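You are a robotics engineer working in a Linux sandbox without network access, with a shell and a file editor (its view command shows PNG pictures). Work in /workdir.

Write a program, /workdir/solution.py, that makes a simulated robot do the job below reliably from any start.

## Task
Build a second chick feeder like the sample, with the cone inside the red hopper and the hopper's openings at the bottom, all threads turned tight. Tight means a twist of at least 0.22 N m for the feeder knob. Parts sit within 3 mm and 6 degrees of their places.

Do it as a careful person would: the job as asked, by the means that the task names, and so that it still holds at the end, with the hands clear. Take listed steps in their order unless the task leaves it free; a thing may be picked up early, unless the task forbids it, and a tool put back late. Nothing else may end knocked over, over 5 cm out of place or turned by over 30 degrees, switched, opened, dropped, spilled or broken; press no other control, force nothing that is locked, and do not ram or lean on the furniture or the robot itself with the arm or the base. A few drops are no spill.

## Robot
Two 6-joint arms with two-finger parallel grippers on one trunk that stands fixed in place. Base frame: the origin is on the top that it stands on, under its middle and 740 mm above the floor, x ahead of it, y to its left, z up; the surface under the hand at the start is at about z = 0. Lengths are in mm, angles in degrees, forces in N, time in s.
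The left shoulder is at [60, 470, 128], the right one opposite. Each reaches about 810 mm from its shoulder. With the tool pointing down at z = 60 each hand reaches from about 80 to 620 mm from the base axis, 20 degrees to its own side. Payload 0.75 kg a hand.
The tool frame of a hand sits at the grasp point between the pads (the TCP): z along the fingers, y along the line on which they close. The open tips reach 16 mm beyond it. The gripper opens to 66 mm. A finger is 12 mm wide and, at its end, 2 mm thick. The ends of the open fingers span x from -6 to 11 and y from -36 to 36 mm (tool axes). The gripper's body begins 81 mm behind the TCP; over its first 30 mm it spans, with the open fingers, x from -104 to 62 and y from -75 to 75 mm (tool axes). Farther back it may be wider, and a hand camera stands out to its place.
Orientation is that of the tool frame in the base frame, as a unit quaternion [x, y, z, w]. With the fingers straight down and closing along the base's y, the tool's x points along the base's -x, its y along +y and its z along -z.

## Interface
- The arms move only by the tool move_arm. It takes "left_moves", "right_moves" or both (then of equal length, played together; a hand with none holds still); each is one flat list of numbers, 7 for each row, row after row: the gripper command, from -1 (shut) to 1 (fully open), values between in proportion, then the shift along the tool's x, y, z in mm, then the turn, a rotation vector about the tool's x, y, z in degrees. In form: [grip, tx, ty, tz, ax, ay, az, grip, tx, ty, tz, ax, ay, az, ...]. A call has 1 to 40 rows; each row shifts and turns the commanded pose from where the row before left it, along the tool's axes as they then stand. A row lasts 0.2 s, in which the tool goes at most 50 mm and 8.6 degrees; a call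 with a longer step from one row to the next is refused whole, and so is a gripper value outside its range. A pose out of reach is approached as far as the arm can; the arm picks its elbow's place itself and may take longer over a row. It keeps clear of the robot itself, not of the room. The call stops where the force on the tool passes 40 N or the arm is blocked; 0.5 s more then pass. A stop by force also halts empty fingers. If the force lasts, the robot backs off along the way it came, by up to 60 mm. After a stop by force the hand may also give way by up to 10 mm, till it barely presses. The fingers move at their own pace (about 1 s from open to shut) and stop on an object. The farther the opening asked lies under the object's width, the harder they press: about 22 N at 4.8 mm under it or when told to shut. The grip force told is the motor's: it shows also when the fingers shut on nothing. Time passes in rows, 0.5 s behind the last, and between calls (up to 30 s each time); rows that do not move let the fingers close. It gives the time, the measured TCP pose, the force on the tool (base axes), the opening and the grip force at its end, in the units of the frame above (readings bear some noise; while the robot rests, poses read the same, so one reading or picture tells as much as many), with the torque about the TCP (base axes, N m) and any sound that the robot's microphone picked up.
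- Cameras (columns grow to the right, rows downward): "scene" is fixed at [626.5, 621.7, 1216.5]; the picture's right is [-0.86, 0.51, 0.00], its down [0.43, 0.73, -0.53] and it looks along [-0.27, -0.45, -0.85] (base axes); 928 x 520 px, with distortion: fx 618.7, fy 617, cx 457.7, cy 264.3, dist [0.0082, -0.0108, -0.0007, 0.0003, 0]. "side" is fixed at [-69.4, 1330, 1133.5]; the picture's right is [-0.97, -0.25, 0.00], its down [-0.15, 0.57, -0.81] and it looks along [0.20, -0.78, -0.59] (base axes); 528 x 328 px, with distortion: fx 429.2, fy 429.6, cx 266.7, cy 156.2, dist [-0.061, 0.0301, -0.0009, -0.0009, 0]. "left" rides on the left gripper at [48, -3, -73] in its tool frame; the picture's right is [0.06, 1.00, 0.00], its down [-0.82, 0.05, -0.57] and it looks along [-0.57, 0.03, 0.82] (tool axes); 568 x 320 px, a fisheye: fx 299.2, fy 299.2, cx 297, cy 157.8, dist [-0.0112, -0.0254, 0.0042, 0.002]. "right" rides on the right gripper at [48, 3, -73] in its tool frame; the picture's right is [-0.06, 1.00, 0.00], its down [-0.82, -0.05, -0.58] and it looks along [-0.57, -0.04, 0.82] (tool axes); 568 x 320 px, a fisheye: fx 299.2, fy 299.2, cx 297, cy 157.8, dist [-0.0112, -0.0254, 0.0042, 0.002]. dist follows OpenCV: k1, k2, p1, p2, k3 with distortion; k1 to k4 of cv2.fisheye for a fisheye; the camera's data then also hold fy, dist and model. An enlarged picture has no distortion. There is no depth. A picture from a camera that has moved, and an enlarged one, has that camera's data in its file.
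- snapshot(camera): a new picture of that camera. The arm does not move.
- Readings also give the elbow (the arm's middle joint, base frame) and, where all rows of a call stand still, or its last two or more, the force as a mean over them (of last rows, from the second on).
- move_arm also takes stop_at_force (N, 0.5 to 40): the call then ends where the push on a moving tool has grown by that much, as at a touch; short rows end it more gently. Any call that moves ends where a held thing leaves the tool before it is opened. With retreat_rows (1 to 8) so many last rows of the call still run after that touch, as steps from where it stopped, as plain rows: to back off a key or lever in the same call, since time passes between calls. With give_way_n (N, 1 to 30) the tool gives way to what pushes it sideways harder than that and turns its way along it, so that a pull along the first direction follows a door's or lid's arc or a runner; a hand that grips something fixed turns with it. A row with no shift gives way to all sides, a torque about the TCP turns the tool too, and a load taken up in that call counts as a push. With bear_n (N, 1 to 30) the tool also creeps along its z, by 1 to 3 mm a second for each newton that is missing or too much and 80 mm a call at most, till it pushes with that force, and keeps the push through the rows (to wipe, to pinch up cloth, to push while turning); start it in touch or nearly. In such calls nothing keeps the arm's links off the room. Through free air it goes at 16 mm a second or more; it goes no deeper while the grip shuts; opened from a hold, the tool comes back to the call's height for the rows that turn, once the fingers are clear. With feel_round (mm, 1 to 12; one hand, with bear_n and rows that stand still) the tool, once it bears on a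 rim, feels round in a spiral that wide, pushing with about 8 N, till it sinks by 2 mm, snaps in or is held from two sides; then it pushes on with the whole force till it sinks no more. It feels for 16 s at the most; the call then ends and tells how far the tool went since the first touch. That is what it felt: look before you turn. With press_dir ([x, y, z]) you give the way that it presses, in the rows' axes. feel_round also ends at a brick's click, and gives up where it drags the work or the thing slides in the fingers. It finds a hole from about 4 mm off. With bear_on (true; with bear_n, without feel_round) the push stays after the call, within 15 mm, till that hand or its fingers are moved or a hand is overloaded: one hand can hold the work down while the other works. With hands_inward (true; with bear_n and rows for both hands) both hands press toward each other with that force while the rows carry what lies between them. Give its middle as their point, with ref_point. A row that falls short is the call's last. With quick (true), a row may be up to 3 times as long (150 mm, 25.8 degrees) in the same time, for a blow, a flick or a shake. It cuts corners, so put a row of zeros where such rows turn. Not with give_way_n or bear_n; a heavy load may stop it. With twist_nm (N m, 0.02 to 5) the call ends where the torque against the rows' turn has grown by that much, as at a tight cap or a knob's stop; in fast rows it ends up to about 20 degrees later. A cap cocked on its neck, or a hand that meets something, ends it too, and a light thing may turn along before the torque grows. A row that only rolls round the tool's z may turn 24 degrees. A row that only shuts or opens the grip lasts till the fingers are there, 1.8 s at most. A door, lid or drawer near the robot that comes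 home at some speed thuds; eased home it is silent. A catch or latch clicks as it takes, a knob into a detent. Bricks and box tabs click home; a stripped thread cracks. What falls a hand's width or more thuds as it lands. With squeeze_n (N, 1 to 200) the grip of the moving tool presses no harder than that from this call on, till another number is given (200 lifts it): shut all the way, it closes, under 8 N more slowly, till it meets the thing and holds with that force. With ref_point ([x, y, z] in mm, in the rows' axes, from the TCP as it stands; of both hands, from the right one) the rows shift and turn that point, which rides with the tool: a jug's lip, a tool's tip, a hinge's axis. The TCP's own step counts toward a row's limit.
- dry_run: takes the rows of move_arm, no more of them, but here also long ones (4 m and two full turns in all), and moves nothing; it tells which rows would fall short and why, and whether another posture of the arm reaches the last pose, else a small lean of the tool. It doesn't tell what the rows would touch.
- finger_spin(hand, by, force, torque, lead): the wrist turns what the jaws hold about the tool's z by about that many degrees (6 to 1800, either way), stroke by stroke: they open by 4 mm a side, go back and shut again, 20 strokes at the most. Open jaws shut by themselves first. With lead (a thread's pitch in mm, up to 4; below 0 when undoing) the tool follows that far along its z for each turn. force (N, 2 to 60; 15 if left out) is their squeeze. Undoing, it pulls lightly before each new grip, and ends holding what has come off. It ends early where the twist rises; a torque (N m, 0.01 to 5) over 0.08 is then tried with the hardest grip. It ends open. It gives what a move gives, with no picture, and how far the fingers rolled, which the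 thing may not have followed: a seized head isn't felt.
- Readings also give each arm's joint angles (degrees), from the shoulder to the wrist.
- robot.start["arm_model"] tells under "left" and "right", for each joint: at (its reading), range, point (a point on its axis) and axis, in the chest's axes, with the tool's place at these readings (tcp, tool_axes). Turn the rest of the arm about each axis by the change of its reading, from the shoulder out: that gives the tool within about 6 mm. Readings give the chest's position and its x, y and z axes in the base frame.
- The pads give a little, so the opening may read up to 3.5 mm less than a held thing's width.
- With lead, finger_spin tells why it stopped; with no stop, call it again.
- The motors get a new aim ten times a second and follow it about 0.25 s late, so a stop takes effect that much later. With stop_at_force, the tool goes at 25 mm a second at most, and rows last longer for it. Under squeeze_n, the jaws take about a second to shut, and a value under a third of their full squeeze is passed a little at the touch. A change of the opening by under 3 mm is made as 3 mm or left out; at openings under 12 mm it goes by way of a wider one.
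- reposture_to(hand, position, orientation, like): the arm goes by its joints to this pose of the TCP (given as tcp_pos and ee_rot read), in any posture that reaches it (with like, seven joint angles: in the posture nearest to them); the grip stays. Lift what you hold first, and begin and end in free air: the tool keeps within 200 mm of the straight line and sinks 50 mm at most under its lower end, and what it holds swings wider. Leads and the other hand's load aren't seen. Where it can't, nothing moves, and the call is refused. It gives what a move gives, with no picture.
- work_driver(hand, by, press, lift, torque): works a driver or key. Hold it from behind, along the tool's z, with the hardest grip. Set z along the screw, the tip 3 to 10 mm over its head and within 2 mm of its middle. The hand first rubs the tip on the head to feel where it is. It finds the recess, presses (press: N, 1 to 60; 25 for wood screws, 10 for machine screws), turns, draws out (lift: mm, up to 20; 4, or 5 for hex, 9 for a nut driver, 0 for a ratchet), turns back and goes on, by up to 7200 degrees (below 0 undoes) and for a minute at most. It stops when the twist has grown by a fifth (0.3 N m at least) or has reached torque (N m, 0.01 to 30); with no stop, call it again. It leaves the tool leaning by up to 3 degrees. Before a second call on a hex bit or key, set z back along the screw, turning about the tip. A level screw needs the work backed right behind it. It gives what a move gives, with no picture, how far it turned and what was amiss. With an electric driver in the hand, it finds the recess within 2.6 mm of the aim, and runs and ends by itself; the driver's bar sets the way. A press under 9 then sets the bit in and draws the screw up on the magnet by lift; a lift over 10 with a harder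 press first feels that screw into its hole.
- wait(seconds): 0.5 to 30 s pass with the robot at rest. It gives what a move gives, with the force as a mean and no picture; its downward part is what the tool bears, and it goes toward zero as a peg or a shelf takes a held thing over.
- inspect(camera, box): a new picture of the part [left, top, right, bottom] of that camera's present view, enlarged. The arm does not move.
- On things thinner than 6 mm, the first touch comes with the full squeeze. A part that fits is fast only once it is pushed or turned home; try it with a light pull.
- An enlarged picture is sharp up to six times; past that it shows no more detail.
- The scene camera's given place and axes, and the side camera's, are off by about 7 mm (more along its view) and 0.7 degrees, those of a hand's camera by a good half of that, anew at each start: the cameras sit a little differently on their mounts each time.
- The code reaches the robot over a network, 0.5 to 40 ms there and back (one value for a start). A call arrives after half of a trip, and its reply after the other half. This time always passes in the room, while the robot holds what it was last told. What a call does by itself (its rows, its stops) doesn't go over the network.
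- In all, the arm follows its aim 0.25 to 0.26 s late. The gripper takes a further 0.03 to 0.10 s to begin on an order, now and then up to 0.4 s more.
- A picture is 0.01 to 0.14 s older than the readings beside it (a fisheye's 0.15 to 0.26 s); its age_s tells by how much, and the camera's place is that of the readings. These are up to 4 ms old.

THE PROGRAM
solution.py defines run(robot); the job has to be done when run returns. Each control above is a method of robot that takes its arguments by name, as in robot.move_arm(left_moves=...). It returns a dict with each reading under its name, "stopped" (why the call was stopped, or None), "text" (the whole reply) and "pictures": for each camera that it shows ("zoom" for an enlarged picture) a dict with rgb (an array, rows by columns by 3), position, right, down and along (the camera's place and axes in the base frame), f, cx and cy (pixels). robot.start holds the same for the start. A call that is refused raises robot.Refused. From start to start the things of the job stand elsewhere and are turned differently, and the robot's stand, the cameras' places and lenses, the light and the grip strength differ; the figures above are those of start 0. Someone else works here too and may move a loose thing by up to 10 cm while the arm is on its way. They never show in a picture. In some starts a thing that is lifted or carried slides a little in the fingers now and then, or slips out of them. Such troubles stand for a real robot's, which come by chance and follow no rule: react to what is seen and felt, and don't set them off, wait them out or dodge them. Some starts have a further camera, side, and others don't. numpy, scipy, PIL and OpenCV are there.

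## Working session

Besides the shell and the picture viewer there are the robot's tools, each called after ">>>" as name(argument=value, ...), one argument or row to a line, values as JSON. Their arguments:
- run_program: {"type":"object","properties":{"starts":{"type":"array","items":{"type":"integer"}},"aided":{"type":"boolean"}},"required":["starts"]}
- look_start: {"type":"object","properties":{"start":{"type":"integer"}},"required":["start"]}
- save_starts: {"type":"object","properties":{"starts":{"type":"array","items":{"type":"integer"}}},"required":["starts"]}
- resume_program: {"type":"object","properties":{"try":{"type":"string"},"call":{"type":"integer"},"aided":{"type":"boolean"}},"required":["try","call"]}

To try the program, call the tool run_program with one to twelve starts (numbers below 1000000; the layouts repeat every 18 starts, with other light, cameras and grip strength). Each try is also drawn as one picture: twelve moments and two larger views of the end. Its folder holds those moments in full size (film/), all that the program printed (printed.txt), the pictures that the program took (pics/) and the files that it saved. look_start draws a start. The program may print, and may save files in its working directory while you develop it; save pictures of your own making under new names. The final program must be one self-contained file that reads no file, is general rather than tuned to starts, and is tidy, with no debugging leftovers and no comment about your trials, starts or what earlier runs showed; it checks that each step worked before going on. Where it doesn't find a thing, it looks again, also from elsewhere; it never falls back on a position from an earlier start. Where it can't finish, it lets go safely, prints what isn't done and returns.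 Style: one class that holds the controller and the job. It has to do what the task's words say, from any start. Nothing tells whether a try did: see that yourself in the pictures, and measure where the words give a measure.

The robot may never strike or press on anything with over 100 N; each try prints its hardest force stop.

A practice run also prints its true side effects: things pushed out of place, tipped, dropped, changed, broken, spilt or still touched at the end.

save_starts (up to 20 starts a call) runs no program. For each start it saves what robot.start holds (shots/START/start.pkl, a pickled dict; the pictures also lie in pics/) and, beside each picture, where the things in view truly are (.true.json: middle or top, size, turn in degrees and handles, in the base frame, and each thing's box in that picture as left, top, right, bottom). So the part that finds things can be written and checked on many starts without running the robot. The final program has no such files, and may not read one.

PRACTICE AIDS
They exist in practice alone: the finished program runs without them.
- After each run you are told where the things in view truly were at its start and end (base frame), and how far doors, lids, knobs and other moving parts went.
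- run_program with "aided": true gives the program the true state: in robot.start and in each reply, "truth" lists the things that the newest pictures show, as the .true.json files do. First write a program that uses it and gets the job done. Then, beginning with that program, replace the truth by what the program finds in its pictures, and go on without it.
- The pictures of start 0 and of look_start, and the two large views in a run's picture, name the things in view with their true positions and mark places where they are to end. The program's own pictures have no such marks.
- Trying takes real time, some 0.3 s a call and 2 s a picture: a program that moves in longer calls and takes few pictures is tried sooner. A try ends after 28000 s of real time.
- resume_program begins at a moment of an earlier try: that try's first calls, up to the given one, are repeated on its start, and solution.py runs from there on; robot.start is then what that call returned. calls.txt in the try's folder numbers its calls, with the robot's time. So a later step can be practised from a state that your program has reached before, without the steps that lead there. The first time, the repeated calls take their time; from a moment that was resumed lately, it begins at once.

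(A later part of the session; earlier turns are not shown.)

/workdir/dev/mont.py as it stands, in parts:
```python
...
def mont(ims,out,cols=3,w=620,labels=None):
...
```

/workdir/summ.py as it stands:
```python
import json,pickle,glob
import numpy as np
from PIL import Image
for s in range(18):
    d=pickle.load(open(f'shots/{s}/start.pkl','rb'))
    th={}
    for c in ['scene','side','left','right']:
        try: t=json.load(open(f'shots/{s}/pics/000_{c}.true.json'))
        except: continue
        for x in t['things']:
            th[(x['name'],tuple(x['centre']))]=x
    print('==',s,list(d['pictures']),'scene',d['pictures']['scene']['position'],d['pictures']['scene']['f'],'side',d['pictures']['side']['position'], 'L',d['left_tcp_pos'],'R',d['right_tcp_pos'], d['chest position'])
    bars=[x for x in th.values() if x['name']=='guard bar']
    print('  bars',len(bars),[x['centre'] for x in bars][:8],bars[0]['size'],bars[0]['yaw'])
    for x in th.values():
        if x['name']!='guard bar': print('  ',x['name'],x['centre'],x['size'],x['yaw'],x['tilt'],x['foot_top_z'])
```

```bash
cd /workdir; cat dev/e4.py; cat dev/d4.py; cat dev/dims.py; cat dev/mont.py; python3 summ.py
```

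```text
def run(robot):
    m=Mini(robot)
    def dish():
        for t in m.o.get('truth',[]):
            if t['name']=='feeder dish': m.D=t
        return np.array(m.D['centre'])*[1,1,0]
    m.go('right',[300,-350,280],toolR(0)); m.go('left',[300,350,280],toolR(0))
    for h,sg in(('left',1),('right',-1)):
        base=-70*sg
        def at(d,yaw,tilt,n=1):
            D=dish(); m.go(h,D+d,toolR(yaw,tilt),n); robot.wait(seconds=0.5); D=dish()
            zoomat(m,h,(dict(m.D),),D+[0,0,40],120)
        for yaw in(-130,-60,0,60,130): at([0,10*sg,205],base+yaw,0)
        at([-40,130*sg,205],base,20); at([60,140*sg,205],base-40*sg,15); at([-20,170*sg,130],base,30); at([-15,45*sg,300],base,0); at([60,40*sg,215],base-30*sg,-10)
        D=dish(); m.go(h,D+[-20,90*sg,190],toolR(base,0))
        for w in(66,40,16,0):
            m.setgrip(h,w); m.o=robot.wait(seconds=0.5); m.shot(h,'finger',[120,140,474,150])
        m.setgrip(h,66)
        m.go(h,[300,350*sg,280],toolR(0))
    m.save(); pickle.dump({k:v for k,v in robot.start.items()},open('start.pkl','wb'))
from dims import *
from scipy.optimize import least_squares
A=pickle.load(open('v/cal.pkl','rb'))
IDX=[0,1,3,4,5,6]
def chain(model,q):
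    R=np.eye(3); t=np.zeros(3); ax=[];pt=[]
    for k in IDX:
        a=R@np.array(model['axis'][k]); a/=np.linalg.norm(a); p=R@np.array(model['point'][k])+t; ax.append(a); pt.append(p+[0,0,128])
        Q=Rot.from_rotvec(a*(q[k]-model['at'][k]),degrees=True).as_matrix(); R=Q@R; t=Q@(t-p)+p
    return np.array(ax),np.array(pt),R@np.array(model['tcp'])+t+[0,0,128]
for run,obs in A.items():
    st=pickle.load(open(run+'start.pkl','rb'))
    for h in('left','right'):
        O=[o for o in obs if o['h']==h]; M=st['arm_model'][h]
        for o in O:
            o['ax'],o['pt'],fk=chain(M,o['o'][h+'_joint angles']); o['tcp']=np.array(o['o'][h+'_tcp_pos']); o['Rt']=Rot.from_quat(o['o'][h+'_ee_rot']).as_matrix()
            pt=o['pt']; coms=[(pt[1]+pt[2])/2,pt[3],pt[5]]; ms=[0.9,0.8,0.9]; first=[1,2,4]
            o['tau']=np.array([sum(np.cross(c-pt[j],[0,0,-9.8*m])@o['ax'][j]/1000 for c,m,f in zip(coms,ms,first) if f>=j) for j in range(6)])
        def res(x,mode):
            out=[]
            for o in O:
                dq=np.radians(x[:6]+ (x[12:18]*o['tau'] if mode>=1 else 0)); R=np.eye(3); t=np.zeros(3)
                for a,p,d in zip(o['ax'],o['pt'],dq):
                    Q=Rot.from_rotvec(a*d).as_matrix(); t=R@(p-Q@p)+t; R=R@Q
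                Qc=Rot.from_rotvec(o['Rt']@x[9:12],degrees=True).as_matrix(); tc=o['vp']+o['Rt']@x[6:9]-Qc@o['vp']
                Rw=R@Qc@o['R']; tw=R@(Qc@(o['t']+o['R']@[0,0,28])+tc)+t
                out.append(np.r_[tw-o['t0']-[0,0,28]-(x[18:21] if mode>=2 else 0),Rot.from_matrix(Rw@o['R0'].T).as_rotvec(degrees=True)-[0,0,x[21]]])
            return np.array(out)
        pri=np.array([2]*6+[3]*3+[.4]*3+[.3]*6+[3]*3+[.3])
        for mode in(0,1,2):
            r=least_squares(lambda x:np.r_[(res(x,mode)/([.3]*3+[.1]*3)).ravel(),x/pri],np.zeros(22)); x=r.x; e=res(x,mode)
            print(run[-8:],h[0],mode,'rms',np.sqrt((e**2).mean(0)),'small',e[:9].std(0)[:3], *(['\n    dq',x[:6],'cam',x[6:12],'k',x[12:18],x[18:]] if mode==2 else []))
        if '14' in run and h=='left': print(e)
import sys,pickle; sys.path.insert(0,'/workdir/dev')
from vis import *; from mont import mont
def ringholes(R,z,r): return [(R*np.cos(k*2*np.pi/7),R*np.sin(k*2*np.pi/7),z,r) for k in range(7)]
def dish(p): return dict(profile=[(0,0),(85-p['c0'],0),(85,p['c0']),(85,p['h']-p['c']),(85-p['c'],p['h']),(p['ri'],p['h']),(p['rf'],p['fl']),(p['rr'],p['fl']),(p['rr'],p['top']-p['ct']),(p['rr']-p['ct'],p['top']),(0,p['top'])],rims=[2,3,4,5,6,9],holes=ringholes(p['R'],p['h'],p['rh']),mid=28)
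def ring(p): return dict(profile=[(p['ri'],0),(85-p['c'],0),(85,p['c']),(85,p['h']-p['c']),(85-p['c'],p['h']),(p['ri']+p['ci'],p['h']),(p['ri'],p['h']-p['ci']),(p['ri'],0)],rims=[0,2,3,4,5,6],holes=ringholes(p['R'],p['h'],p['rh']),mid=12)
def lid(p): return dict(profile=[(p['rh'],0),(p['rs'],0),(p['rs'],p['z1']),(29,p['z1']),(29,p['z2']),(p['rt'],23),(p['rh'],23),(p['rh'],0)],rims=[3,4,6],mid=15)
def knob(p): return dict(profile=[(0,0),(p['r0'],0),(p['r0'],p['z0']),(17,p['z1']),(17,p['z2']),(p['rt'],p['h']),(0,p['h'])],rims=[3,4,5],mid=16)
def cone(p): return dict(profile=[(p['rh'],0),(23,0),(23,p['z0']),(p['rn'],p['z1']),(p['rn'],48-p['c']),(p['rn']-p['c'],48),(p['rh'],48),(p['rh'],0)],rims=[1,4,5,6],mid=24)
def tube(p): return dict(profile=[(p['ri'],0),(28,0),(28,p['h']-p['c']),(28-p['c'],p['h']),(p['ri'],p['h']),(p['ri'],0)],rims=[1,2,3,4],mid=62)
def bar(p):
    half=[(p['r0'],0),(p['rt'],p['c']),(p['rt'],p['t']),(8,p['t']),(8,p['g']),(p['rg'],p['g']+p['gw']),(8,p['g']+2*p['gw'])]
    return dict(profile=[(0,0)]+half+[(r,94-z) for r,z in half[::-1]]+[(0,94)],rims=[4,5,10,11,12,13,14],mid=47)
def refine(fn,p,obs,free,sig=(30,30,30,6,6,6),rng=60,it=6):
    st=[]
    for v,R,t in obs:
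        best=max((fit(v,fn(p),R,tt,sig) for s,tt in shift_search(v,fn(p),R,t,rng,4)),key=lambda x:x[2]); st.append([v,best[0],best[1],None])
    for k in range(it):
        rows=[];rhs=[]
        for i,s in enumerate(st):
            v=s[0]; R,t,sc,info=fit(v,fn(p),s[1],s[2],sig,reaches=(8,6) if k<it-2 else (4,3)); s[1:]=[R,t,info]; 
            P,uv,tg,Id=samples(v,fn(p),R,t); n,off,mag=edges(v,uv,tg,8 if k<it-2 else 3); stg=np.clip((mag-.008)/.024,0,1)
            w=stg/(1+(off/(3 if k<it-2 else 1))**2)**2; j=w.argmax(1); ii=np.arange(len(P)); r,w=off[ii,j],w[ii,j]
            W=P@R.T+t; d=(W-v['p'])@v['R']; G=np.c_[n,-(n*d[:,:2]).sum(1)/d[:,2]]*(v['f']/d[:,2:])@v['R'].T
            J=np.zeros((len(P),len(free)+6*len(st))); J[:,len(free)+6*i:len(free)+6*i+6]=np.c_[G,np.cross(W-t,G)]
            for a,key in enumerate(free):
                P2=samples(v,fn({**p,key:p[key]+1e-6}),R,t)[0]
                if len(P2)==len(P): J[:,a]=(((P2-P)/1e-6)@R.T*G).sum(1)
            rows.append(J*np.sqrt(w)[:,None]); rhs.append(r*np.sqrt(w))
        J=np.vstack(rows); r=np.concatenate(rhs); H=J.T@J+np.diag([1.0]*len(free)+([.01]*3+[300]*3)*len(st)); x=np.linalg.solve(H,J.T@r)
        for a,key in enumerate(free): p[key]+=x[a]
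        for i,s in enumerate(st):
            y=x[len(free)+6*i:][:6]; s[1]=Rot.from_rotvec(y[3:]).as_matrix()@s[1]; s[2]=s[2]+y[:3]
    sd=np.sqrt(np.diag(np.linalg.inv(H)))
    print(fn.__name__,{k:f'{p[k]:.2f}±{sd[a]:.2f}' for a,k in enumerate(free)})
    ims=[]
    for s,o in zip(st,obs):
        R,t,sc,info=fit(s[0],fn(p),s[1],s[2],sig,reaches=(3,3)); print('  ',round(sc,2),'dt',t-o[2],'rot',Rot.from_matrix(R@o[1].T).as_rotvec(degrees=True)); ims.append(draw(s[0],[info]))
    return ims
Rz=lambda a:Rot.from_euler('z',a,degrees=True).as_matrix()
if __name__=='__main__':
    A=pickle.load(open('runs/005_start4/shots.pkl','rb')); B=pickle.load(open('runs/006_start4/shots.pkl','rb')); Z=pickle.load(open('runs/003_start10/zooms.pkl','rb'))
    V=lambda S,i:view(S[i]['pic']); a=np.array; I=np.eye(3)
    ims=[]
    p=dict(c0=1.5,c=1.5,h=28,ri=55,rf=55,fl=12,rr=4,top=165,ct=1,R=70,rh=5.5)
    ims+=refine(dish,p,[(view(Z['feeder dish0']),Rz(8),a([279,-79,0.]))]+[(V(A,i),Rz(-45),a([213,-11,0.])) for i in range(1,11)],['c','h','ri','rf','fl','rr','top','R','rh'])[:3]
    p=dict(c=1.5,h=12,ri=29.5,ci=1.5,R=70,rh=6)
    ims+=refine(ring,p,[(view(Z['guard ring7']),Rz(-141),a([240,-311,0.]))]+[(V(B,i),Rz(-90),a([254,-295,0.])) for i in (3,4)],['c','h','ri','ci','R','rh'])
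    mont(ims,'v/m.png',3,600)
import sys,pickle,numpy as np
from PIL import Image,ImageDraw
def mont(ims,out,cols=3,w=620,labels=None):
    ims=[Image.fromarray(i) if isinstance(i,np.ndarray) else i for i in ims]
    h=int(w*max(i.height/i.width for i in ims)); rows=-(-len(ims)//cols)
    M=Image.new('RGB',(w*cols,h*rows))
    for i,im in enumerate(ims):
        s=min(w/im.width,h/im.height); im=im.resize((int(im.width*s),int(im.height*s)),Image.LANCZOS)
        if labels: ImageDraw.Draw(im).text((3,3),str(labels[i]),fill=(0,255,255))
        M.paste(im,((i%cols)*w,(i//cols)*h))
    M.save(out)
if __name__=='__main__':
    S=pickle.load(open(sys.argv[1]+'/shots.pkl','rb'))
    idx=eval(sys.argv[2]) if len(sys.argv)>2 else range(len(S))
    cols=int(sys.argv[3]) if len(sys.argv)>3 else 3
    w=int(sys.argv[4]) if len(sys.argv)>4 else 520
    mont([S[i]['pic']['rgb'] for i in idx],'/workdir/v/m.png',cols,w,[f"{i} {S[i]['tag']}" for i in idx])
== 0 ['scene', 'right', 'left', 'side'] scene [ 626.5  621.7 1216.5] 618.7 side [ -69.4 1330.  1133.5] L [349.6, 41.9, 216.3] R [301.1, -184.7, 290.8] [0.0, 0.1, 128.1]
  bars 7 [[313.0, 325.0, 51.0], [313.0, 275.0, 51.0], [313.0, 225.0, 51.0], [313.0, 175.0, 51.0], [257.0, 300.0, 51.0], [257.0, 250.0, 51.0], [257.0, 200.0, 51.0]] [16.0, 16.0, 94.0] -90.0
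   feeder dish [454.0, -128.0, 83.0] [170.0, 170.0, 165.0] 85.0 0 [0.0, 165.0]
   spreader cone [406.0, 189.0, 24.0] [46.0, 46.0, 48.0] -44.0 0 [0.0, 48.0]
   guard ring [194.0, -271.0, 6.0] [170.0, 170.0, 12.0] 143.0 0 [0.0, 12.0]
   hopper tube [482.0, 387.0, 63.0] [56.0, 56.0, 125.0] -151.0 0 [0.0, 125.0]
   hopper lid [227.0, -59.0, 12.0] [58.0, 58.0, 23.0] -122.0 0 [0.0, 23.0]
   feeder knob [360.0, -393.0, 16.0] [34.0, 34.0, 31.0] -58.0 0 [0.0, 31.0]
   sample feeder [620.0, 140.0, 91.0] [170.0, 170.0, 182.0] -80.0 0 [0.0, 182.0]
   sample sign [610.0, -90.0, 30.0] [140.0, 40.0, 60.0] -94.0 0 [0.0, 60.0]
== 1 ['scene', 'right', 'left', 'side'] scene [ 657.6 -471.6  909.8] 538.0 side [-372.5  458.3  723.5] L [318.4, 271.0, 246.0] R [288.0, -13.9, 216.2] [0.2, -0.1, 128.0]
  bars 7 [[313.0, 425.0, 51.0], [313.0, 375.0, 51.0], [313.0, 325.0, 51.0], [313.0, 275.0, 51.0], [257.0, 400.0, 51.0], [257.0, 350.0, 51.0], [257.0, 300.0, 51.0]] [16.0, 16.0, 94.0] -90.0
   feeder dish [247.0, 113.0, 83.0] [170.0, 170.0, 165.0] -127.0 0 [0.0, 165.0]
   spreader cone [430.0, 322.0, 24.0] [46.0, 46.0, 48.0] -44.0 0 [0.0, 48.0]
   guard ring [209.0, -243.0, 6.0] [170.0, 170.0, 12.0] 146.0 0 [0.0, 12.0]
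   hopper tube [376.0, 411.0, 63.0] [56.0, 56.0, 125.0] 65.0 0 [0.0, 125.0]
   hopper lid [560.0, -150.0, 12.0] [58.0, 58.0, 23.0] -58.0 0 [0.0, 23.0]
   feeder knob [325.0, -52.0, 16.0] [34.0, 34.0, 31.0] -149.0 0 [0.0, 31.0]
   sample feeder [620.0, 240.0, 91.0] [170.0, 170.0, 182.0] -80.0 0 [0.0, 182.0]
   sample sign [610.0, 10.0, 30.0] [140.0, 40.0, 60.0] -94.0 0 [0.0, 60.0]
== 2 ['scene', 'right', 'left', 'side'] scene [-527.3  363.4 1083.2] 699.6 side [541.7 501.4 832.2] L [321.7, 143.9, 217.7] R [320.9, -146.2, 217.5] [-0.1, -0.1, 128.0]
  bars 7 [[313.0, 325.0, 51.0], [313.0, 275.0, 51.0], [313.0, 225.0, 51.0], [313.0, 175.0, 51.0], [257.0, 300.0, 51.0], [257.0, 250.0, 51.0], [257.0, 200.0, 51.0]] [16.0, 16.0, 94.0] -90.0
   feeder dish [315.0, 35.0, 83.0] [170.0, 170.0, 165.0] -158.0 0 [0.0, 165.0]
   spreader cone [437.0, 209.0, 24.0] [46.0, 46.0, 48.0] -30.0 0 [0.0, 48.0]
   guard ring [340.0, -353.0, 6.0] [170.0, 170.0, 12.0] -91.0 0 [0.0, 12.0]
   hopper tube [136.0, 163.0, 63.0] [56.0, 56.0, 125.0] -101.0 0 [0.0, 125.0]
   hopper lid [299.0, -159.0, 12.0] [58.0, 58.0, 23.0] 77.0 0 [0.0, 23.0]
   feeder knob [439.0, -139.0, 16.0] [34.0, 34.0, 31.0] 159.0 0 [0.0, 31.0]
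   sample feeder [620.0, 140.0, 91.0] [170.0, 170.0, 182.0] -80.0 0 [0.0, 182.0]
   sample sign [610.0, -90.0, 30.0] [140.0, 40.0, 60.0] -94.0 0 [0.0, 60.0]
== 3 ['scene', 'right', 'left', 'side'] scene [-231.4  513.1  703.9] 576.3 side [ -334.4 -1051.6  1368.6] L [345.6, 66.9, 216.9] R [338.1, -244.4, 218.7] [0.1, 0.2, 128.0]
  bars 7 [[263.0, 275.0, 51.0], [263.0, 225.0, 51.0], [263.0, 175.0, 51.0], [263.0, 125.0, 51.0], [207.0, 250.0, 51.0], [207.0, 200.0, 51.0], [207.0, 150.0, 51.0]] [16.0, 16.0, 94.0] -90.0
   feeder dish [277.0, -94.0, 83.0] [170.0, 170.0, 165.0] 60.0 0 [0.0, 165.0]
   spreader cone [422.0, 143.0, 24.0] [46.0, 46.0, 48.0] 139.0 0 [0.0, 48.0]
   guard ring [245.0, -361.0, 6.0] [170.0, 170.0, 12.0] 97.0 0 [0.0, 12.0]
   hopper tube [103.0, 304.0, 63.0] [56.0, 56.0, 125.0] -121.0 0 [0.0, 125.0]
   hopper lid [441.0, -265.0, 12.0] [58.0, 58.0, 23.0] 61.0 0 [0.0, 23.0]
   feeder knob [455.0, -153.0, 16.0] [34.0, 34.0, 31.0] -115.0 0 [0.0, 31.0]
   sample feeder [570.0, 90.0, 91.0] [170.0, 170.0, 182.0] -80.0 0 [0.0, 182.0]
   sample sign [560.0, -140.0, 30.0] [140.0, 40.0, 60.0] -94.0 0 [0.0, 60.0]
== 4 ['scene', 'right', 'left', 'side'] scene [-307.2  519.6  635.6] 699.6 side [ 219.7 1046.9  815.3] L [317.8, 153.3, 251.6] R [279.7, -69.6, 261.9] [-0.0, 0.0, 128.1]
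  bars 7 [[263.0, 325.0, 51.0], [263.0, 275.0, 51.0], [263.0, 225.0, 51.0], [263.0, 175.0, 51.0], [207.0, 300.0, 51.0], [207.0, 250.0, 51.0], [207.0, 200.0, 51.0]] [16.0, 16.0, 94.0] -90.0
   feeder dish [213.0, -11.0, 83.0] [170.0, 170.0, 165.0] -45.0 0 [0.0, 165.0]
   spreader cone [372.0, 177.0, 24.0] [46.0, 46.0, 48.0] 70.0 0 [0.0, 48.0]
   guard ring [254.0, -295.0, 6.0] [170.0, 170.0, 12.0] -90.0 0 [0.0, 12.0]
   hopper tube [421.0, 333.0, 63.0] [56.0, 56.0, 125.0] 12.0 0 [0.0, 125.0]
   hopper lid [456.0, -158.0, 12.0] [58.0, 58.0, 23.0] 166.0 0 [0.0, 23.0]
   feeder knob [409.0, 16.0, 16.0] [34.0, 34.0, 31.0] -31.0 0 [0.0, 31.0]
   sample feeder [570.0, 140.0, 91.0] [170.0, 170.0, 182.0] -80.0 0 [0.0, 182.0]
   sample sign [560.0, -90.0, 30.0] [140.0, 40.0, 60.0] -94.0 0 [0.0, 60.0]
== 5 ['scene', 'right', 'left', 'side'] scene [-306.4  276.7  761.1] 699.6 side [   2.9 -654.7 1147.4] L [333.2, 252.7, 276.9] R [338.4, -96.2, 217.2] [0.1, -0.0, 128.2]
  bars 7 [[313.0, 375.0, 51.0], [313.0, 325.0, 51.0], [313.0, 275.0, 51.0], [313.0, 225.0, 51.0], [257.0, 350.0, 51.0], [257.0, 300.0, 51.0], [257.0, 250.0, 51.0]] [16.0, 16.0, 94.0] -90.0
   feeder dish [297.0, 47.0, 83.0] [170.0, 170.0, 165.0] -32.0 0 [0.0, 165.0]
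   spreader cone [449.0, 214.0, 24.0] [46.0, 46.0, 48.0] -46.0 0 [0.0, 48.0]
   guard ring [330.0, -215.0, 6.0] [170.0, 170.0, 12.0] 112.0 0 [0.0, 12.0]
   hopper tube [401.0, 344.0, 63.0] [56.0, 56.0, 125.0] -109.0 0 [0.0, 125.0]
   hopper lid [510.0, 17.0, 12.0] [58.0, 58.0, 23.0] 36.0 0 [0.0, 23.0]
   feeder knob [521.0, -134.0, 16.0] [34.0, 34.0, 31.0] -129.0 0 [0.0, 31.0]
   sample sign [610.0, -40.0, 30.0] [140.0, 40.0, 60.0] -94.0 0 [0.0, 60.0]
   sample feeder [620.0, 190.0, 91.0] [170.0, 170.0, 182.0] -80.0 0 [0.0, 182.0]
== 6 ['scene', 'right', 'left', 'side'] scene [-440.4  280.4  748. ] 699.6 side [250.6 785.1 733.4] L [285.2, 209.5, 287.8] R [284.0, -47.5, 217.1] [-0.0, 0.1, 127.8]
  bars 7 [[313.0, 425.0, 51.0], [313.0, 375.0, 51.0], [313.0, 325.0, 51.0], [313.0, 275.0, 51.0], [257.0, 400.0, 51.0], [257.0, 350.0, 51.0], [257.0, 300.0, 51.0]] [16.0, 16.0, 94.0] -90.0
   feeder dish [227.0, 48.0, 83.0] [170.0, 170.0, 165.0] -88.0 0 [0.0, 165.0]
   spreader cone [418.0, 226.0, 24.0] [46.0, 46.0, 48.0] -173.0 0 [0.0, 48.0]
   guard ring [411.0, -294.0, 6.0] [170.0, 170.0, 12.0] 19.0 0 [0.0, 12.0]
   hopper tube [137.0, 331.0, 63.0] [56.0, 56.0, 125.0] 161.0 0 [0.0, 125.0]
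   hopper lid [415.0, 68.0, 12.0] [58.0, 58.0, 23.0] -77.0 0 [0.0, 23.0]
   feeder knob [523.0, 20.0, 16.0] [34.0, 34.0, 31.0] -76.0 0 [0.0, 31.0]
   sample sign [610.0, 10.0, 30.0] [140.0, 40.0, 60.0] -94.0 0 [0.0, 60.0]
   sample feeder [620.0, 240.0, 91.0] [170.0, 170.0, 182.0] -80.0 0 [0.0, 182.0]
== 7 ['scene', 'right', 'left', 'side'] scene [ 142.5 1124.7 1380.2] 699.6 side [468.1 608.9 835.6] L [305.7, 175.8, 274.7] R [349.2, -48.5, 216.4] [-0.0, -0.0, 127.9]
  bars 7 [[313.0, 375.0, 51.0], [313.0, 325.0, 51.0], [313.0, 275.0, 51.0], [313.0, 225.0, 51.0], [257.0, 350.0, 51.0], [257.0, 300.0, 51.0], [257.0, 250.0, 51.0]] [16.0, 16.0, 94.0] -90.0
   feeder dish [359.0, 39.0, 83.0] [170.0, 170.0, 165.0] -66.0 0 [0.0, 165.0]
   spreader cone [408.0, 203.0, 24.0] [46.0, 46.0, 48.0] 2.0 0 [0.0, 48.0]
   guard ring [294.0, -259.0, 6.0] [170.0, 170.0, 12.0] 142.0 0 [0.0, 12.0]
   hopper tube [407.0, 362.0, 63.0] [56.0, 56.0, 125.0] -98.0 0 [0.0, 125.0]
   hopper lid [594.0, -230.0, 12.0] [58.0, 58.0, 23.0] -130.0 0 [0.0, 23.0]
   feeder knob [528.0, 51.0, 16.0] [34.0, 34.0, 31.0] 100.0 0 [0.0, 31.0]
   sample sign [610.0, -40.0, 30.0] [140.0, 40.0, 60.0] -94.0 0 [0.0, 60.0]
   sample feeder [620.0, 190.0, 91.0] [170.0, 170.0, 182.0] -80.0 0 [0.0, 182.0]
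== 8 ['scene', 'right', 'left', 'side'] scene [-208.7  483.7  749.1] 643.7 side [-166.8 -815.4 1054.6] L [343.4, 74.5, 216.6] R [313.3, -162.0, 255.3] [-0.1, -0.3, 128.0]
  bars 7 [[263.0, 325.0, 51.0], [263.0, 275.0, 51.0], [263.0, 225.0, 51.0], [263.0, 175.0, 51.0], [207.0, 300.0, 51.0], [207.0, 250.0, 51.0], [207.0, 200.0, 51.0]] [16.0, 16.0, 94.0] -90.0
   feeder dish [244.0, -47.0, 83.0] [170.0, 170.0, 165.0] -97.0 0 [0.0, 165.0]
   spreader cone [377.0, 222.0, 24.0] [46.0, 46.0, 48.0] 83.0 0 [0.0, 48.0]
   guard ring [316.0, -312.0, 6.0] [170.0, 170.0, 12.0] -95.0 0 [0.0, 12.0]
   hopper tube [121.0, 173.0, 63.0] [56.0, 56.0, 125.0] 104.0 0 [0.0, 125.0]
   hopper lid [461.0, -39.0, 12.0] [58.0, 58.0, 23.0] -126.0 0 [0.0, 23.0]
   feeder knob [452.0, -259.0, 16.0] [34.0, 34.0, 31.0] 73.0 0 [0.0, 31.0]
   sample feeder [570.0, 140.0, 91.0] [170.0, 170.0, 182.0] -80.0 0 [0.0, 182.0]
   sample sign [560.0, -90.0, 30.0] [140.0, 40.0, 60.0] -94.0 0 [0.0, 60.0]
== 9 ['scene', 'right', 'left', 'side'] scene [-358.2  335.5  694.3] 699.6 side [567.1 680.7 694. ] L [304.3, 179.5, 262.9] R [349.4, -48.2, 215.9] [0.1, -0.2, 128.1]
  bars 7 [[313.0, 375.0, 51.0], [313.0, 325.0, 51.0], [313.0, 275.0, 51.0], [313.0, 225.0, 51.0], [257.0, 350.0, 51.0], [257.0, 300.0, 51.0], [257.0, 250.0, 51.0]] [16.0, 16.0, 94.0] -90.0
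   feeder dish [381.0, 58.0, 83.0] [170.0, 170.0, 165.0] -179.0 0 [0.0, 165.0]
   spreader cone [417.0, 208.0, 24.0] [46.0, 46.0, 48.0] 85.0 0 [0.0, 48.0]
   guard ring [259.0, -184.0, 6.0] [170.0, 170.0, 12.0] -7.0 0 [0.0, 12.0]
   hopper tube [406.0, 315.0, 63.0] [56.0, 56.0, 125.0] -87.0 0 [0.0, 125.0]
   hopper lid [228.0, 137.0, 12.0] [58.0, 58.0, 23.0] 25.0 0 [0.0, 23.0]
   feeder knob [504.0, -63.0, 16.0] [34.0, 34.0, 31.0] -93.0 0 [0.0, 31.0]
   sample sign [610.0, -40.0, 30.0] [140.0, 40.0, 60.0] -94.0 0 [0.0, 60.0]
   sample feeder [620.0, 190.0, 91.0] [170.0, 170.0, 182.0] -80.0 0 [0.0, 182.0]
== 10 ['scene', 'right', 'left', 'side'] scene [399.3 695.7 609. ] 638.0 side [ 526.3 1342.5  966.7] L [341.8, 83.2, 216.8] R [347.6, -230.7, 218.3] [0.1, -0.1, 128.1]
  bars 7 [[313.0, 275.0, 51.0], [313.0, 225.0, 51.0], [313.0, 175.0, 51.0], [313.0, 125.0, 51.0], [257.0, 250.0, 51.0], [257.0, 200.0, 51.0], [257.0, 150.0, 51.0]] [16.0, 16.0, 94.0] -90.0
   feeder dish [279.0, -79.0, 83.0] [170.0, 170.0, 165.0] 8.0 0 [0.0, 165.0]
   spreader cone [475.0, 105.0, 24.0] [46.0, 46.0, 48.0] 21.0 0 [0.0, 48.0]
   guard ring [240.0, -311.0, 6.0] [170.0, 170.0, 12.0] -141.0 0 [0.0, 12.0]
   hopper tube [441.0, 199.0, 63.0] [56.0, 56.0, 125.0] 117.0 0 [0.0, 125.0]
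   hopper lid [447.0, -383.0, 12.0] [58.0, 58.0, 23.0] 161.0 0 [0.0, 23.0]
   feeder knob [481.0, -138.0, 16.0] [34.0, 34.0, 31.0] -81.0 0 [0.0, 31.0]
   sample feeder [620.0, 90.0, 91.0] [170.0, 170.0, 182.0] -80.0 0 [0.0, 182.0]
   sample sign [610.0, -140.0, 30.0] [140.0, 40.0, 60.0] -94.0 0 [0.0, 60.0]
== 11 ['scene', 'right', 'left', 'side'] scene [-313.   505.4  635.4] 699.6 side [608.4 397.6 821.2] L [327.6, 130.4, 258.9] R [331.2, -121.3, 217.4] [-0.1, -0.2, 128.0]
  bars 7 [[313.0, 325.0, 51.0], [313.0, 275.0, 51.0], [313.0, 225.0, 51.0], [313.0, 175.0, 51.0], [257.0, 300.0, 51.0], [257.0, 250.0, 51.0], [257.0, 200.0, 51.0]] [16.0, 16.0, 94.0] -90.0
   feeder dish [276.0, 35.0, 83.0] [170.0, 170.0, 165.0] 8.0 0 [0.0, 165.0]
   spreader cone [435.0, 246.0, 24.0] [46.0, 46.0, 48.0] -178.0 0 [0.0, 48.0]
   guard ring [179.0, -248.0, 6.0] [170.0, 170.0, 12.0] 166.0 0 [0.0, 12.0]
   hopper tube [96.0, 228.0, 63.0] [56.0, 56.0, 125.0] 173.0 0 [0.0, 125.0]
   hopper lid [435.0, -22.0, 12.0] [58.0, 58.0, 23.0] -96.0 0 [0.0, 23.0]
   feeder knob [329.0, -313.0, 16.0] [34.0, 34.0, 31.0] 163.0 0 [0.0, 31.0]
   sample sign [610.0, -90.0, 30.0] [140.0, 40.0, 60.0] -94.0 0 [0.0, 60.0]
   sample feeder [620.0, 140.0, 91.0] [170.0, 170.0, 182.0] -80.0 0 [0.0, 182.0]
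== 12 ['scene', 'right', 'left', 'side'] scene [-354.   566.3  633.1] 699.6 side [ 663.1 -772.1 1145.6] L [397.3, 267.3, 217.8] R [340.6, -89.5, 216.4] [-0.0, 0.1, 127.9]
  bars 7 [[313.0, 325.0, 51.0], [313.0, 275.0, 51.0], [313.0, 225.0, 51.0], [313.0, 175.0, 51.0], [257.0, 300.0, 51.0], [257.0, 250.0, 51.0], [257.0, 200.0, 51.0]] [16.0, 16.0, 94.0] -90.0
   feeder dish [324.0, 13.0, 83.0] [170.0, 170.0, 165.0] 121.0 0 [0.0, 165.0]
   spreader cone [480.0, 320.0, 24.0] [46.0, 46.0, 48.0] 129.0 0 [0.0, 48.0]
   guard ring [228.0, -245.0, 6.0] [170.0, 170.0, 12.0] -99.0 0 [0.0, 12.0]
   hopper tube [219.0, 373.0, 63.0] [56.0, 56.0, 125.0] 88.0 0 [0.0, 125.0]
   hopper lid [522.0, -334.0, 12.0] [58.0, 58.0, 23.0] -121.0 0 [0.0, 23.0]
   feeder knob [504.0, -55.0, 16.0] [34.0, 34.0, 31.0] -9.0 0 [0.0, 31.0]
   sample feeder [620.0, 140.0, 91.0] [170.0, 170.0, 182.0] -80.0 0 [0.0, 182.0]
   sample sign [610.0, -90.0, 30.0] [140.0, 40.0, 60.0] -94.0 0 [0.0, 60.0]
== 13 ['scene', 'right', 'left', 'side'] scene [-147.6  663.1  927.1] 699.6 side [ 571.5  892.4 1163.7] L [394.8, 470.7, 202.5] R [323.6, -447.8, 307.6] [0.0, -0.0, 128.2]
  bars 7 [[263.0, 175.0, 51.0], [263.0, 125.0, 51.0], [263.0, 75.0, 51.0], [263.0, 25.0, 51.0], [207.0, 150.0, 51.0], [207.0, 100.0, 51.0], [207.0, 50.0, 51.0]] [16.0, 16.0, 94.0] -90.0
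   feeder dish [98.0, -186.0, 83.0] [170.0, 170.0, 165.0] -71.0 0 [0.0, 165.0]
   spreader cone [409.0, 41.0, 24.0] [46.0, 46.0, 48.0] 169.0 0 [0.0, 48.0]
   guard ring [341.0, -537.0, 6.0] [170.0, 170.0, 12.0] -19.0 0 [0.0, 12.0]
   hopper tube [347.0, 196.0, 63.0] [56.0, 56.0, 125.0] 133.0 0 [0.0, 125.0]
   hopper lid [287.0, -89.0, 12.0] [58.0, 58.0, 23.0] 100.0 0 [0.0, 23.0]
   feeder knob [341.0, -255.0, 16.0] [34.0, 34.0, 31.0] 102.0 0 [0.0, 31.0]
   sample sign [560.0, -240.0, 30.0] [140.0, 40.0, 60.0] -94.0 0 [0.0, 60.0]
== 14 ['scene', 'right', 'left', 'side'] scene [ 72.8 669.1 888.1] 561.6 side [ 224.  -737.8 1262.2] L [360.0, 290.3, 218.4] R [337.6, -101.0, 217.1] [-0.1, -0.0, 128.0]
  bars 7 [[313.0, 425.0, 51.0], [313.0, 375.0, 51.0], [313.0, 325.0, 51.0], [313.0, 275.0, 51.0], [257.0, 400.0, 51.0], [257.0, 350.0, 51.0], [257.0, 300.0, 51.0]] [16.0, 16.0, 94.0] -90.0
   feeder dish [217.0, 8.0, 83.0] [170.0, 170.0, 165.0] -17.0 0 [0.0, 165.0]
   spreader cone [427.0, 229.0, 24.0] [46.0, 46.0, 48.0] -145.0 0 [0.0, 48.0]
   guard ring [466.0, -274.0, 6.0] [170.0, 170.0, 12.0] 72.0 0 [0.0, 12.0]
   hopper tube [436.0, 404.0, 63.0] [56.0, 56.0, 125.0] 108.0 0 [0.0, 125.0]
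   hopper lid [227.0, -180.0, 12.0] [58.0, 58.0, 23.0] 116.0 0 [0.0, 23.0]
   feeder knob [456.0, -46.0, 16.0] [34.0, 34.0, 31.0] -166.0 0 [0.0, 31.0]
   sample feeder [620.0, 240.0, 91.0] [170.0, 170.0, 182.0] -80.0 0 [0.0, 182.0]
   sample sign [610.0, 10.0, 30.0] [140.0, 40.0, 60.0] -94.0 0 [0.0, 60.0]
== 15 ['scene', 'right', 'left', 'side'] scene [-701.1  488.8  917.8] 699.6 side [268.9 789.  714.5] L [293.3, 197.8, 283.3] R [343.3, -81.0, 217.0] [0.2, 0.3, 128.0]
  bars 7 [[313.0, 375.0, 51.0], [313.0, 325.0, 51.0], [313.0, 275.0, 51.0], [313.0, 225.0, 51.0], [257.0, 350.0, 51.0], [257.0, 300.0, 51.0], [257.0, 250.0, 51.0]] [16.0, 16.0, 94.0] -90.0
   feeder dish [345.0, 79.0, 83.0] [170.0, 170.0, 165.0] 9.0 0 [0.0, 165.0]
   spreader cone [411.0, 323.0, 24.0] [46.0, 46.0, 48.0] -146.0 0 [0.0, 48.0]
   guard ring [135.0, -195.0, 6.0] [170.0, 170.0, 12.0] 11.0 0 [0.0, 12.0]
   hopper tube [82.0, 84.0, 63.0] [56.0, 56.0, 125.0] -43.0 0 [0.0, 125.0]
   hopper lid [430.0, -134.0, 12.0] [58.0, 58.0, 23.0] -13.0 0 [0.0, 23.0]
   feeder knob [532.0, -144.0, 16.0] [34.0, 34.0, 31.0] -104.0 0 [0.0, 31.0]
   sample sign [610.0, -40.0, 30.0] [140.0, 40.0, 60.0] -94.0 0 [0.0, 60.0]
   sample feeder [620.0, 190.0, 91.0] [170.0, 170.0, 182.0] -80.0 0 [0.0, 182.0]
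== 16 ['scene', 'right', 'left', 'side'] scene [-287.8  432.8  720.7] 699.6 side [ 188.5  718.9 1165.9] L [359.6, 212.0, 218.0] R [341.2, -87.9, 217.1] [0.0, 0.1, 128.0]
  bars 7 [[313.0, 325.0, 51.0], [313.0, 275.0, 51.0], [313.0, 225.0, 51.0], [313.0, 175.0, 51.0], [257.0, 300.0, 51.0], [257.0, 250.0, 51.0], [257.0, 200.0, 51.0]] [16.0, 16.0, 94.0] -90.0
   feeder dish [169.0, -4.0, 83.0] [170.0, 170.0, 165.0] 92.0 0 [0.0, 165.0]
   spreader cone [429.0, 199.0, 24.0] [46.0, 46.0, 48.0] 152.0 0 [0.0, 48.0]
   guard ring [180.0, -264.0, 6.0] [170.0, 170.0, 12.0] -131.0 0 [0.0, 12.0]
   hopper tube [415.0, 300.0, 63.0] [56.0, 56.0, 125.0] 178.0 0 [0.0, 125.0]
   hopper lid [453.0, -250.0, 12.0] [58.0, 58.0, 23.0] -12.0 0 [0.0, 23.0]
   feeder knob [534.0, -71.0, 16.0] [34.0, 34.0, 31.0] 26.0 0 [0.0, 31.0]
   sample feeder [620.0, 140.0, 91.0] [170.0, 170.0, 182.0] -80.0 0 [0.0, 182.0]
   sample sign [610.0, -90.0, 30.0] [140.0, 40.0, 60.0] -94.0 0 [0.0, 60.0]
== 17 ['scene', 'right', 'left', 'side'] scene [-382.5  457.7  710.7] 699.6 side [603.8 493.5 869.4] L [361.1, 208.6, 217.8] R [339.4, -94.8, 216.8] [-0.0, -0.1, 128.0]
  bars 7 [[263.0, 375.0, 51.0], [263.0, 325.0, 51.0], [263.0, 275.0, 51.0], [263.0, 225.0, 51.0], [207.0, 350.0, 51.0], [207.0, 300.0, 51.0], [207.0, 250.0, 51.0]] [16.0, 16.0, 94.0] -90.0
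   feeder dish [298.0, -1.0, 83.0] [170.0, 170.0, 165.0] -178.0 0 [0.0, 165.0]
   spreader cone [384.0, 210.0, 24.0] [46.0, 46.0, 48.0] -145.0 0 [0.0, 48.0]
   guard ring [149.0, -273.0, 6.0] [170.0, 170.0, 12.0] 144.0 0 [0.0, 12.0]
   hopper tube [399.0, 348.0, 63.0] [56.0, 56.0, 125.0] 174.0 0 [0.0, 125.0]
   hopper lid [489.0, -231.0, 12.0] [58.0, 58.0, 23.0] 140.0 0 [0.0, 23.0]
   feeder knob [477.0, 11.0, 16.0] [34.0, 34.0, 31.0] -91.0 0 [0.0, 31.0]
   sample feeder [570.0, 190.0, 91.0] [170.0, 170.0, 182.0] -80.0 0 [0.0, 182.0]
   sample sign [560.0, -40.0, 30.0] [140.0, 40.0, 60.0] -94.0 0 [0.0, 60.0]
```

View /workdir/start0/pics/000_scene.png

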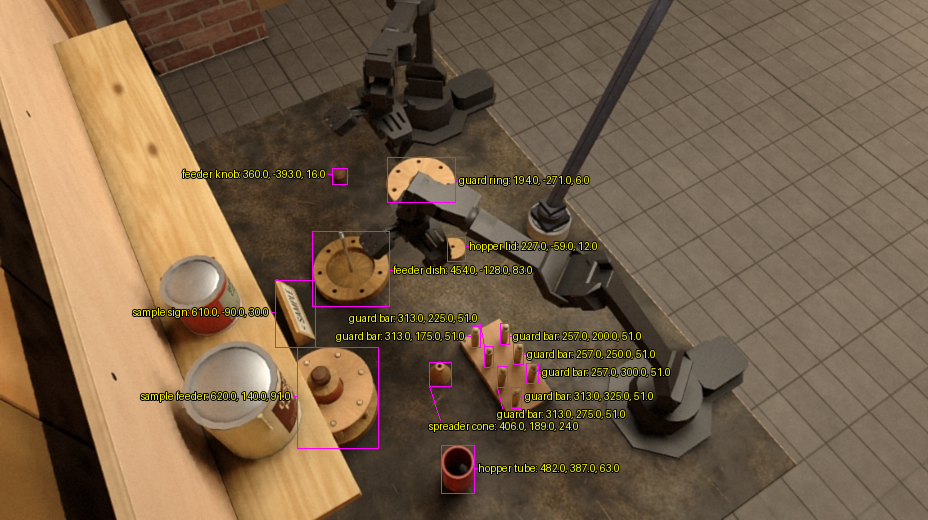

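```bash
cd /workdir; python3 - <<'E'
import pickle,sys
sys.path.insert(0,'dev')
from mont import mont
ims=[]
for r in('runs/008_start14','runs/008_start16'):
    S=pickle.load(open(r+'/shots.pkl','rb'))
    F=[s for s in S if s['tag']=='finger']
    ims+=[s['pic']['rgb'] for s in F]
    print([(s['cam'],s['o'][s['cam']+'_grip_width'],s['pic']['f'],s['pic']['cx'],s['pic']['cy']) for s in F])
mont(ims[:8],'v/m.png',4,480)
S=pickle.load(open('runs/006_start4/shots.pkl','rb'));print([(i,s['cam'],s['tag']) for i,s in enumerate(S)])
S=pickle.load(open('runs/005_start4/shots.pkl','rb'));print([(i,s['cam'],s['tag']) for i,s in enumerate(S)])
E
```

```text
[('left', 65.9, 418.5, 283.8, 303.5), ('left', 40.2, 418.5, 283.8, 303.5), ('left', 16.0, 418.5, 283.8, 303.5), ('left', 0.0, 418.5, 283.8, 303.5), ('right', 65.9, 418.5, 283.8, 303.5), ('right', 40.2, 418.5, 283.8, 303.5), ('right', 16.0, 418.5, 283.8, 303.5), ('right', 0.0, 418.5, 283.8, 303.5)]
[('left', 66.0, 418.5, 283.8, 303.5), ('left', 40.0, 418.5, 283.8, 303.5), ('left', 16.1, 418.5, 283.8, 303.5), ('left', 0.0, 418.5, 283.8, 303.5), ('right', 66.0, 418.5, 283.8, 303.5), ('right', 40.0, 418.5, 283.8, 303.5), ('right', 16.1, 418.5, 283.8, 303.5), ('right', 0.0, 418.5, 283.8, 303.5)]
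[(0, 'right', 'knob'), (1, 'right', 'lid'), (2, 'right', 'lid'), (3, 'right', 'ring'), (4, 'right', 'ring'), (5, 'left', 'bar'), (6, 'left', 'rack'), (7, 'left', 'tube'), (8, 'left', 'cone'), (9, 'left', 'dish'), (10, 'left', 'gripper'), (11, 'left', 'gripper'), (12, 'right', 'own'), (13, 'left', 'gripper')]
[(0, 'left', 0), (1, 'left', 0), (2, 'left', 1), (3, 'left', 2), (4, 'left', 3), (5, 'left', 4), (6, 'left', 5), (7, 'left', 6), (8, 'left', 7), (9, 'left', 8), (10, 'left', 9), (11, 'left', 10), (12, 'left', 10)]
```

View /workdir/v/m.png

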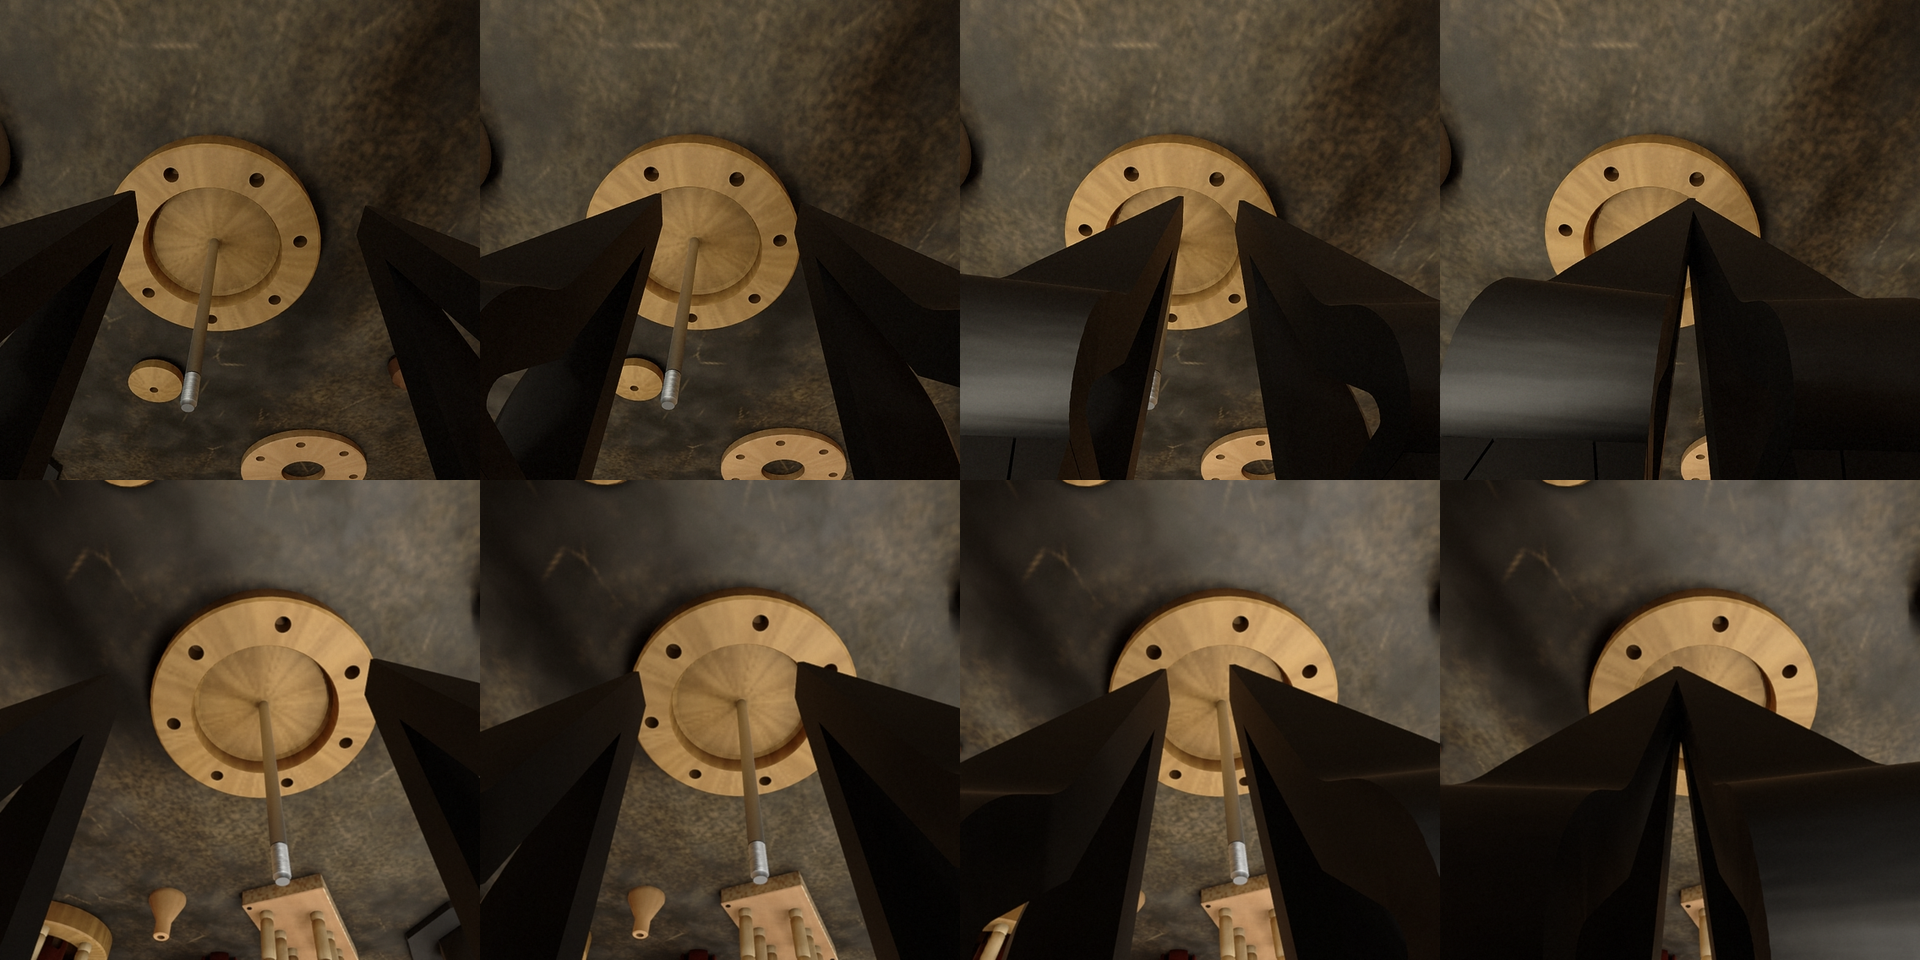

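```bash
cd /workdir; python3 dev/mont.py runs/006_start4 "[0,1,3,5,6,7,8,10,11,13]" 5 390; python3 - <<'E'
import pickle,json
s=pickle.load(open('/workdir/shots/0/start.pkl','rb'))
print(json.dumps(s['arm_model']['left'])); print(json.dumps(s['arm_model']['right']))
print({k:(v if k!='rgb' else v.shape) for k,v in s['pictures']['left'].items()})
print(s['text'][:1500])
E
```

```text
{"at": [55.89, 39.1, 0.0, 32.89, 0.04, 109.12, 55.57], "range": [[-175.0, 175.0], [-104.0, 70.0], [0.0, 0.0], [2.0, 178.0], [-175.0, 175.0], [-105.0, 126.0], [-175.0, 175.0]], "point": [[60.0, 470.0, -48.0], [60.0, 470.0, 0.0], [60.0, 470.0, 0.0], [192.0, 275.1, 195.3], [298.7, 117.6, 257.1], [352.0, 38.9, 288.1], [350.8, 40.5, 183.3]], "axis": [[0.0, 0.0, -1.0], [0.8279, 0.5608, 0.0], [0.0, 0.0, 0.0], [0.8279, 0.5608, 0.0], [-0.5333, 0.7874, -0.3092], [0.828, 0.5607, -0.0006], [0.0114, -0.0156, 0.9998]], "slides": [false, false, false, false, false, false, false], "tcp": [349.8, 42.0, 88.3], "tool_axes": [[-0.9999, 0.0049, 0.0106], [0.0051, 0.9999, 0.0156], [-0.0106, 0.0156, -0.9998]]}
{"at": [49.79, 4.66, 0.0, 72.22, 0.03, 103.85, 49.48], "range": [[-175.0, 175.0], [-104.0, 70.0], [0.0, 0.0], [2.0, 178.0], [-175.0, 175.0], [-105.0, 126.0], [-175.0, 175.0]], "point": [[60.0, -470.0, -48.0], [60.0, -470.0, 0.0], [60.0, -470.0, 0.0], [114.1, -406.1, 294.2], [239.8, -257.3, 339.6], [302.7, -182.9, 362.3], [301.8, -183.9, 257.6]], "axis": [[0.0, 0.0, 1.0], [-0.7637, 0.6456, 0.0], [0.0, 0.0, 0.0], [-0.7637, 0.6456, 0.0], [0.6287, 0.7438, 0.227], [-0.7638, 0.6455, 0.0006], [-0.0087, -0.0094, -0.9999]], "slides": [false, false, false, false, false, false, false], "tcp": [301.0, -184.8, 162.6], "tool_axes": [[-1.0, -0.0048, 0.0079], [-0.0048, 0.9999, -0.0094], [-0.0079, -0.0094, -0.9999]]}
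{'position': array([303.4,  37.5, 289. ]), 'right': array([-0.0531,  0.9985,  0.017 ]), 'down': array([0.8235, 0.0342, 0.5663]), 'along': array([ 0.5649,  0.044 , -0.824 ]), 'f': 299.2, 'cx': 297.0, 'cy': 157.8, 'fy': 299.2, 'dist': array([-0.0112, -0.0254,  0.0042,  0.002 ]), 'model': 'fisheye', 'age_s': 0.26, 'rgb': (320, 568, 3)}
clock: 0.0
left_tcp_pos: [349.6, 41.9, 216.3]
left_ee_rot: [0.003, 1.0, 0.008, -0.005]
left_ft_force: [0.4, 0.1, 0.3]
left_moment: [-0.01, 0.01, 0.0]
left_grip_width: 66.0
left_finger_force: 0.0
left_joint angles: [55.9, 39.1, 0.0, 32.9, 0.0, 109.1, 55.6]
left_elbow: [192.2, 275.1, 323.0]
right_tcp_pos: [301.1, -184.7, 290.8]
right_ee_rot: [-0.003, 1.0, -0.004, -0.004]
right_ft_force: [0.2, 0.1, -0.7]
right_moment: [-0.02, 0.0, 0.01]
right_grip_width: 66.0
right_finger_force: 0.0
right_joint angles: [49.8, 4.7, 0.0, 72.2, 0.0, 103.9, 49.5]
right_elbow: [114.1, -406.0, 422.1]
chest position: [0.0, 0.1, 128.1]
chest axes: [[1.0, -0.0002, 0.0], [0.0002, 1.0, 0.0], [0.0, 0.0, 1.0]]
```

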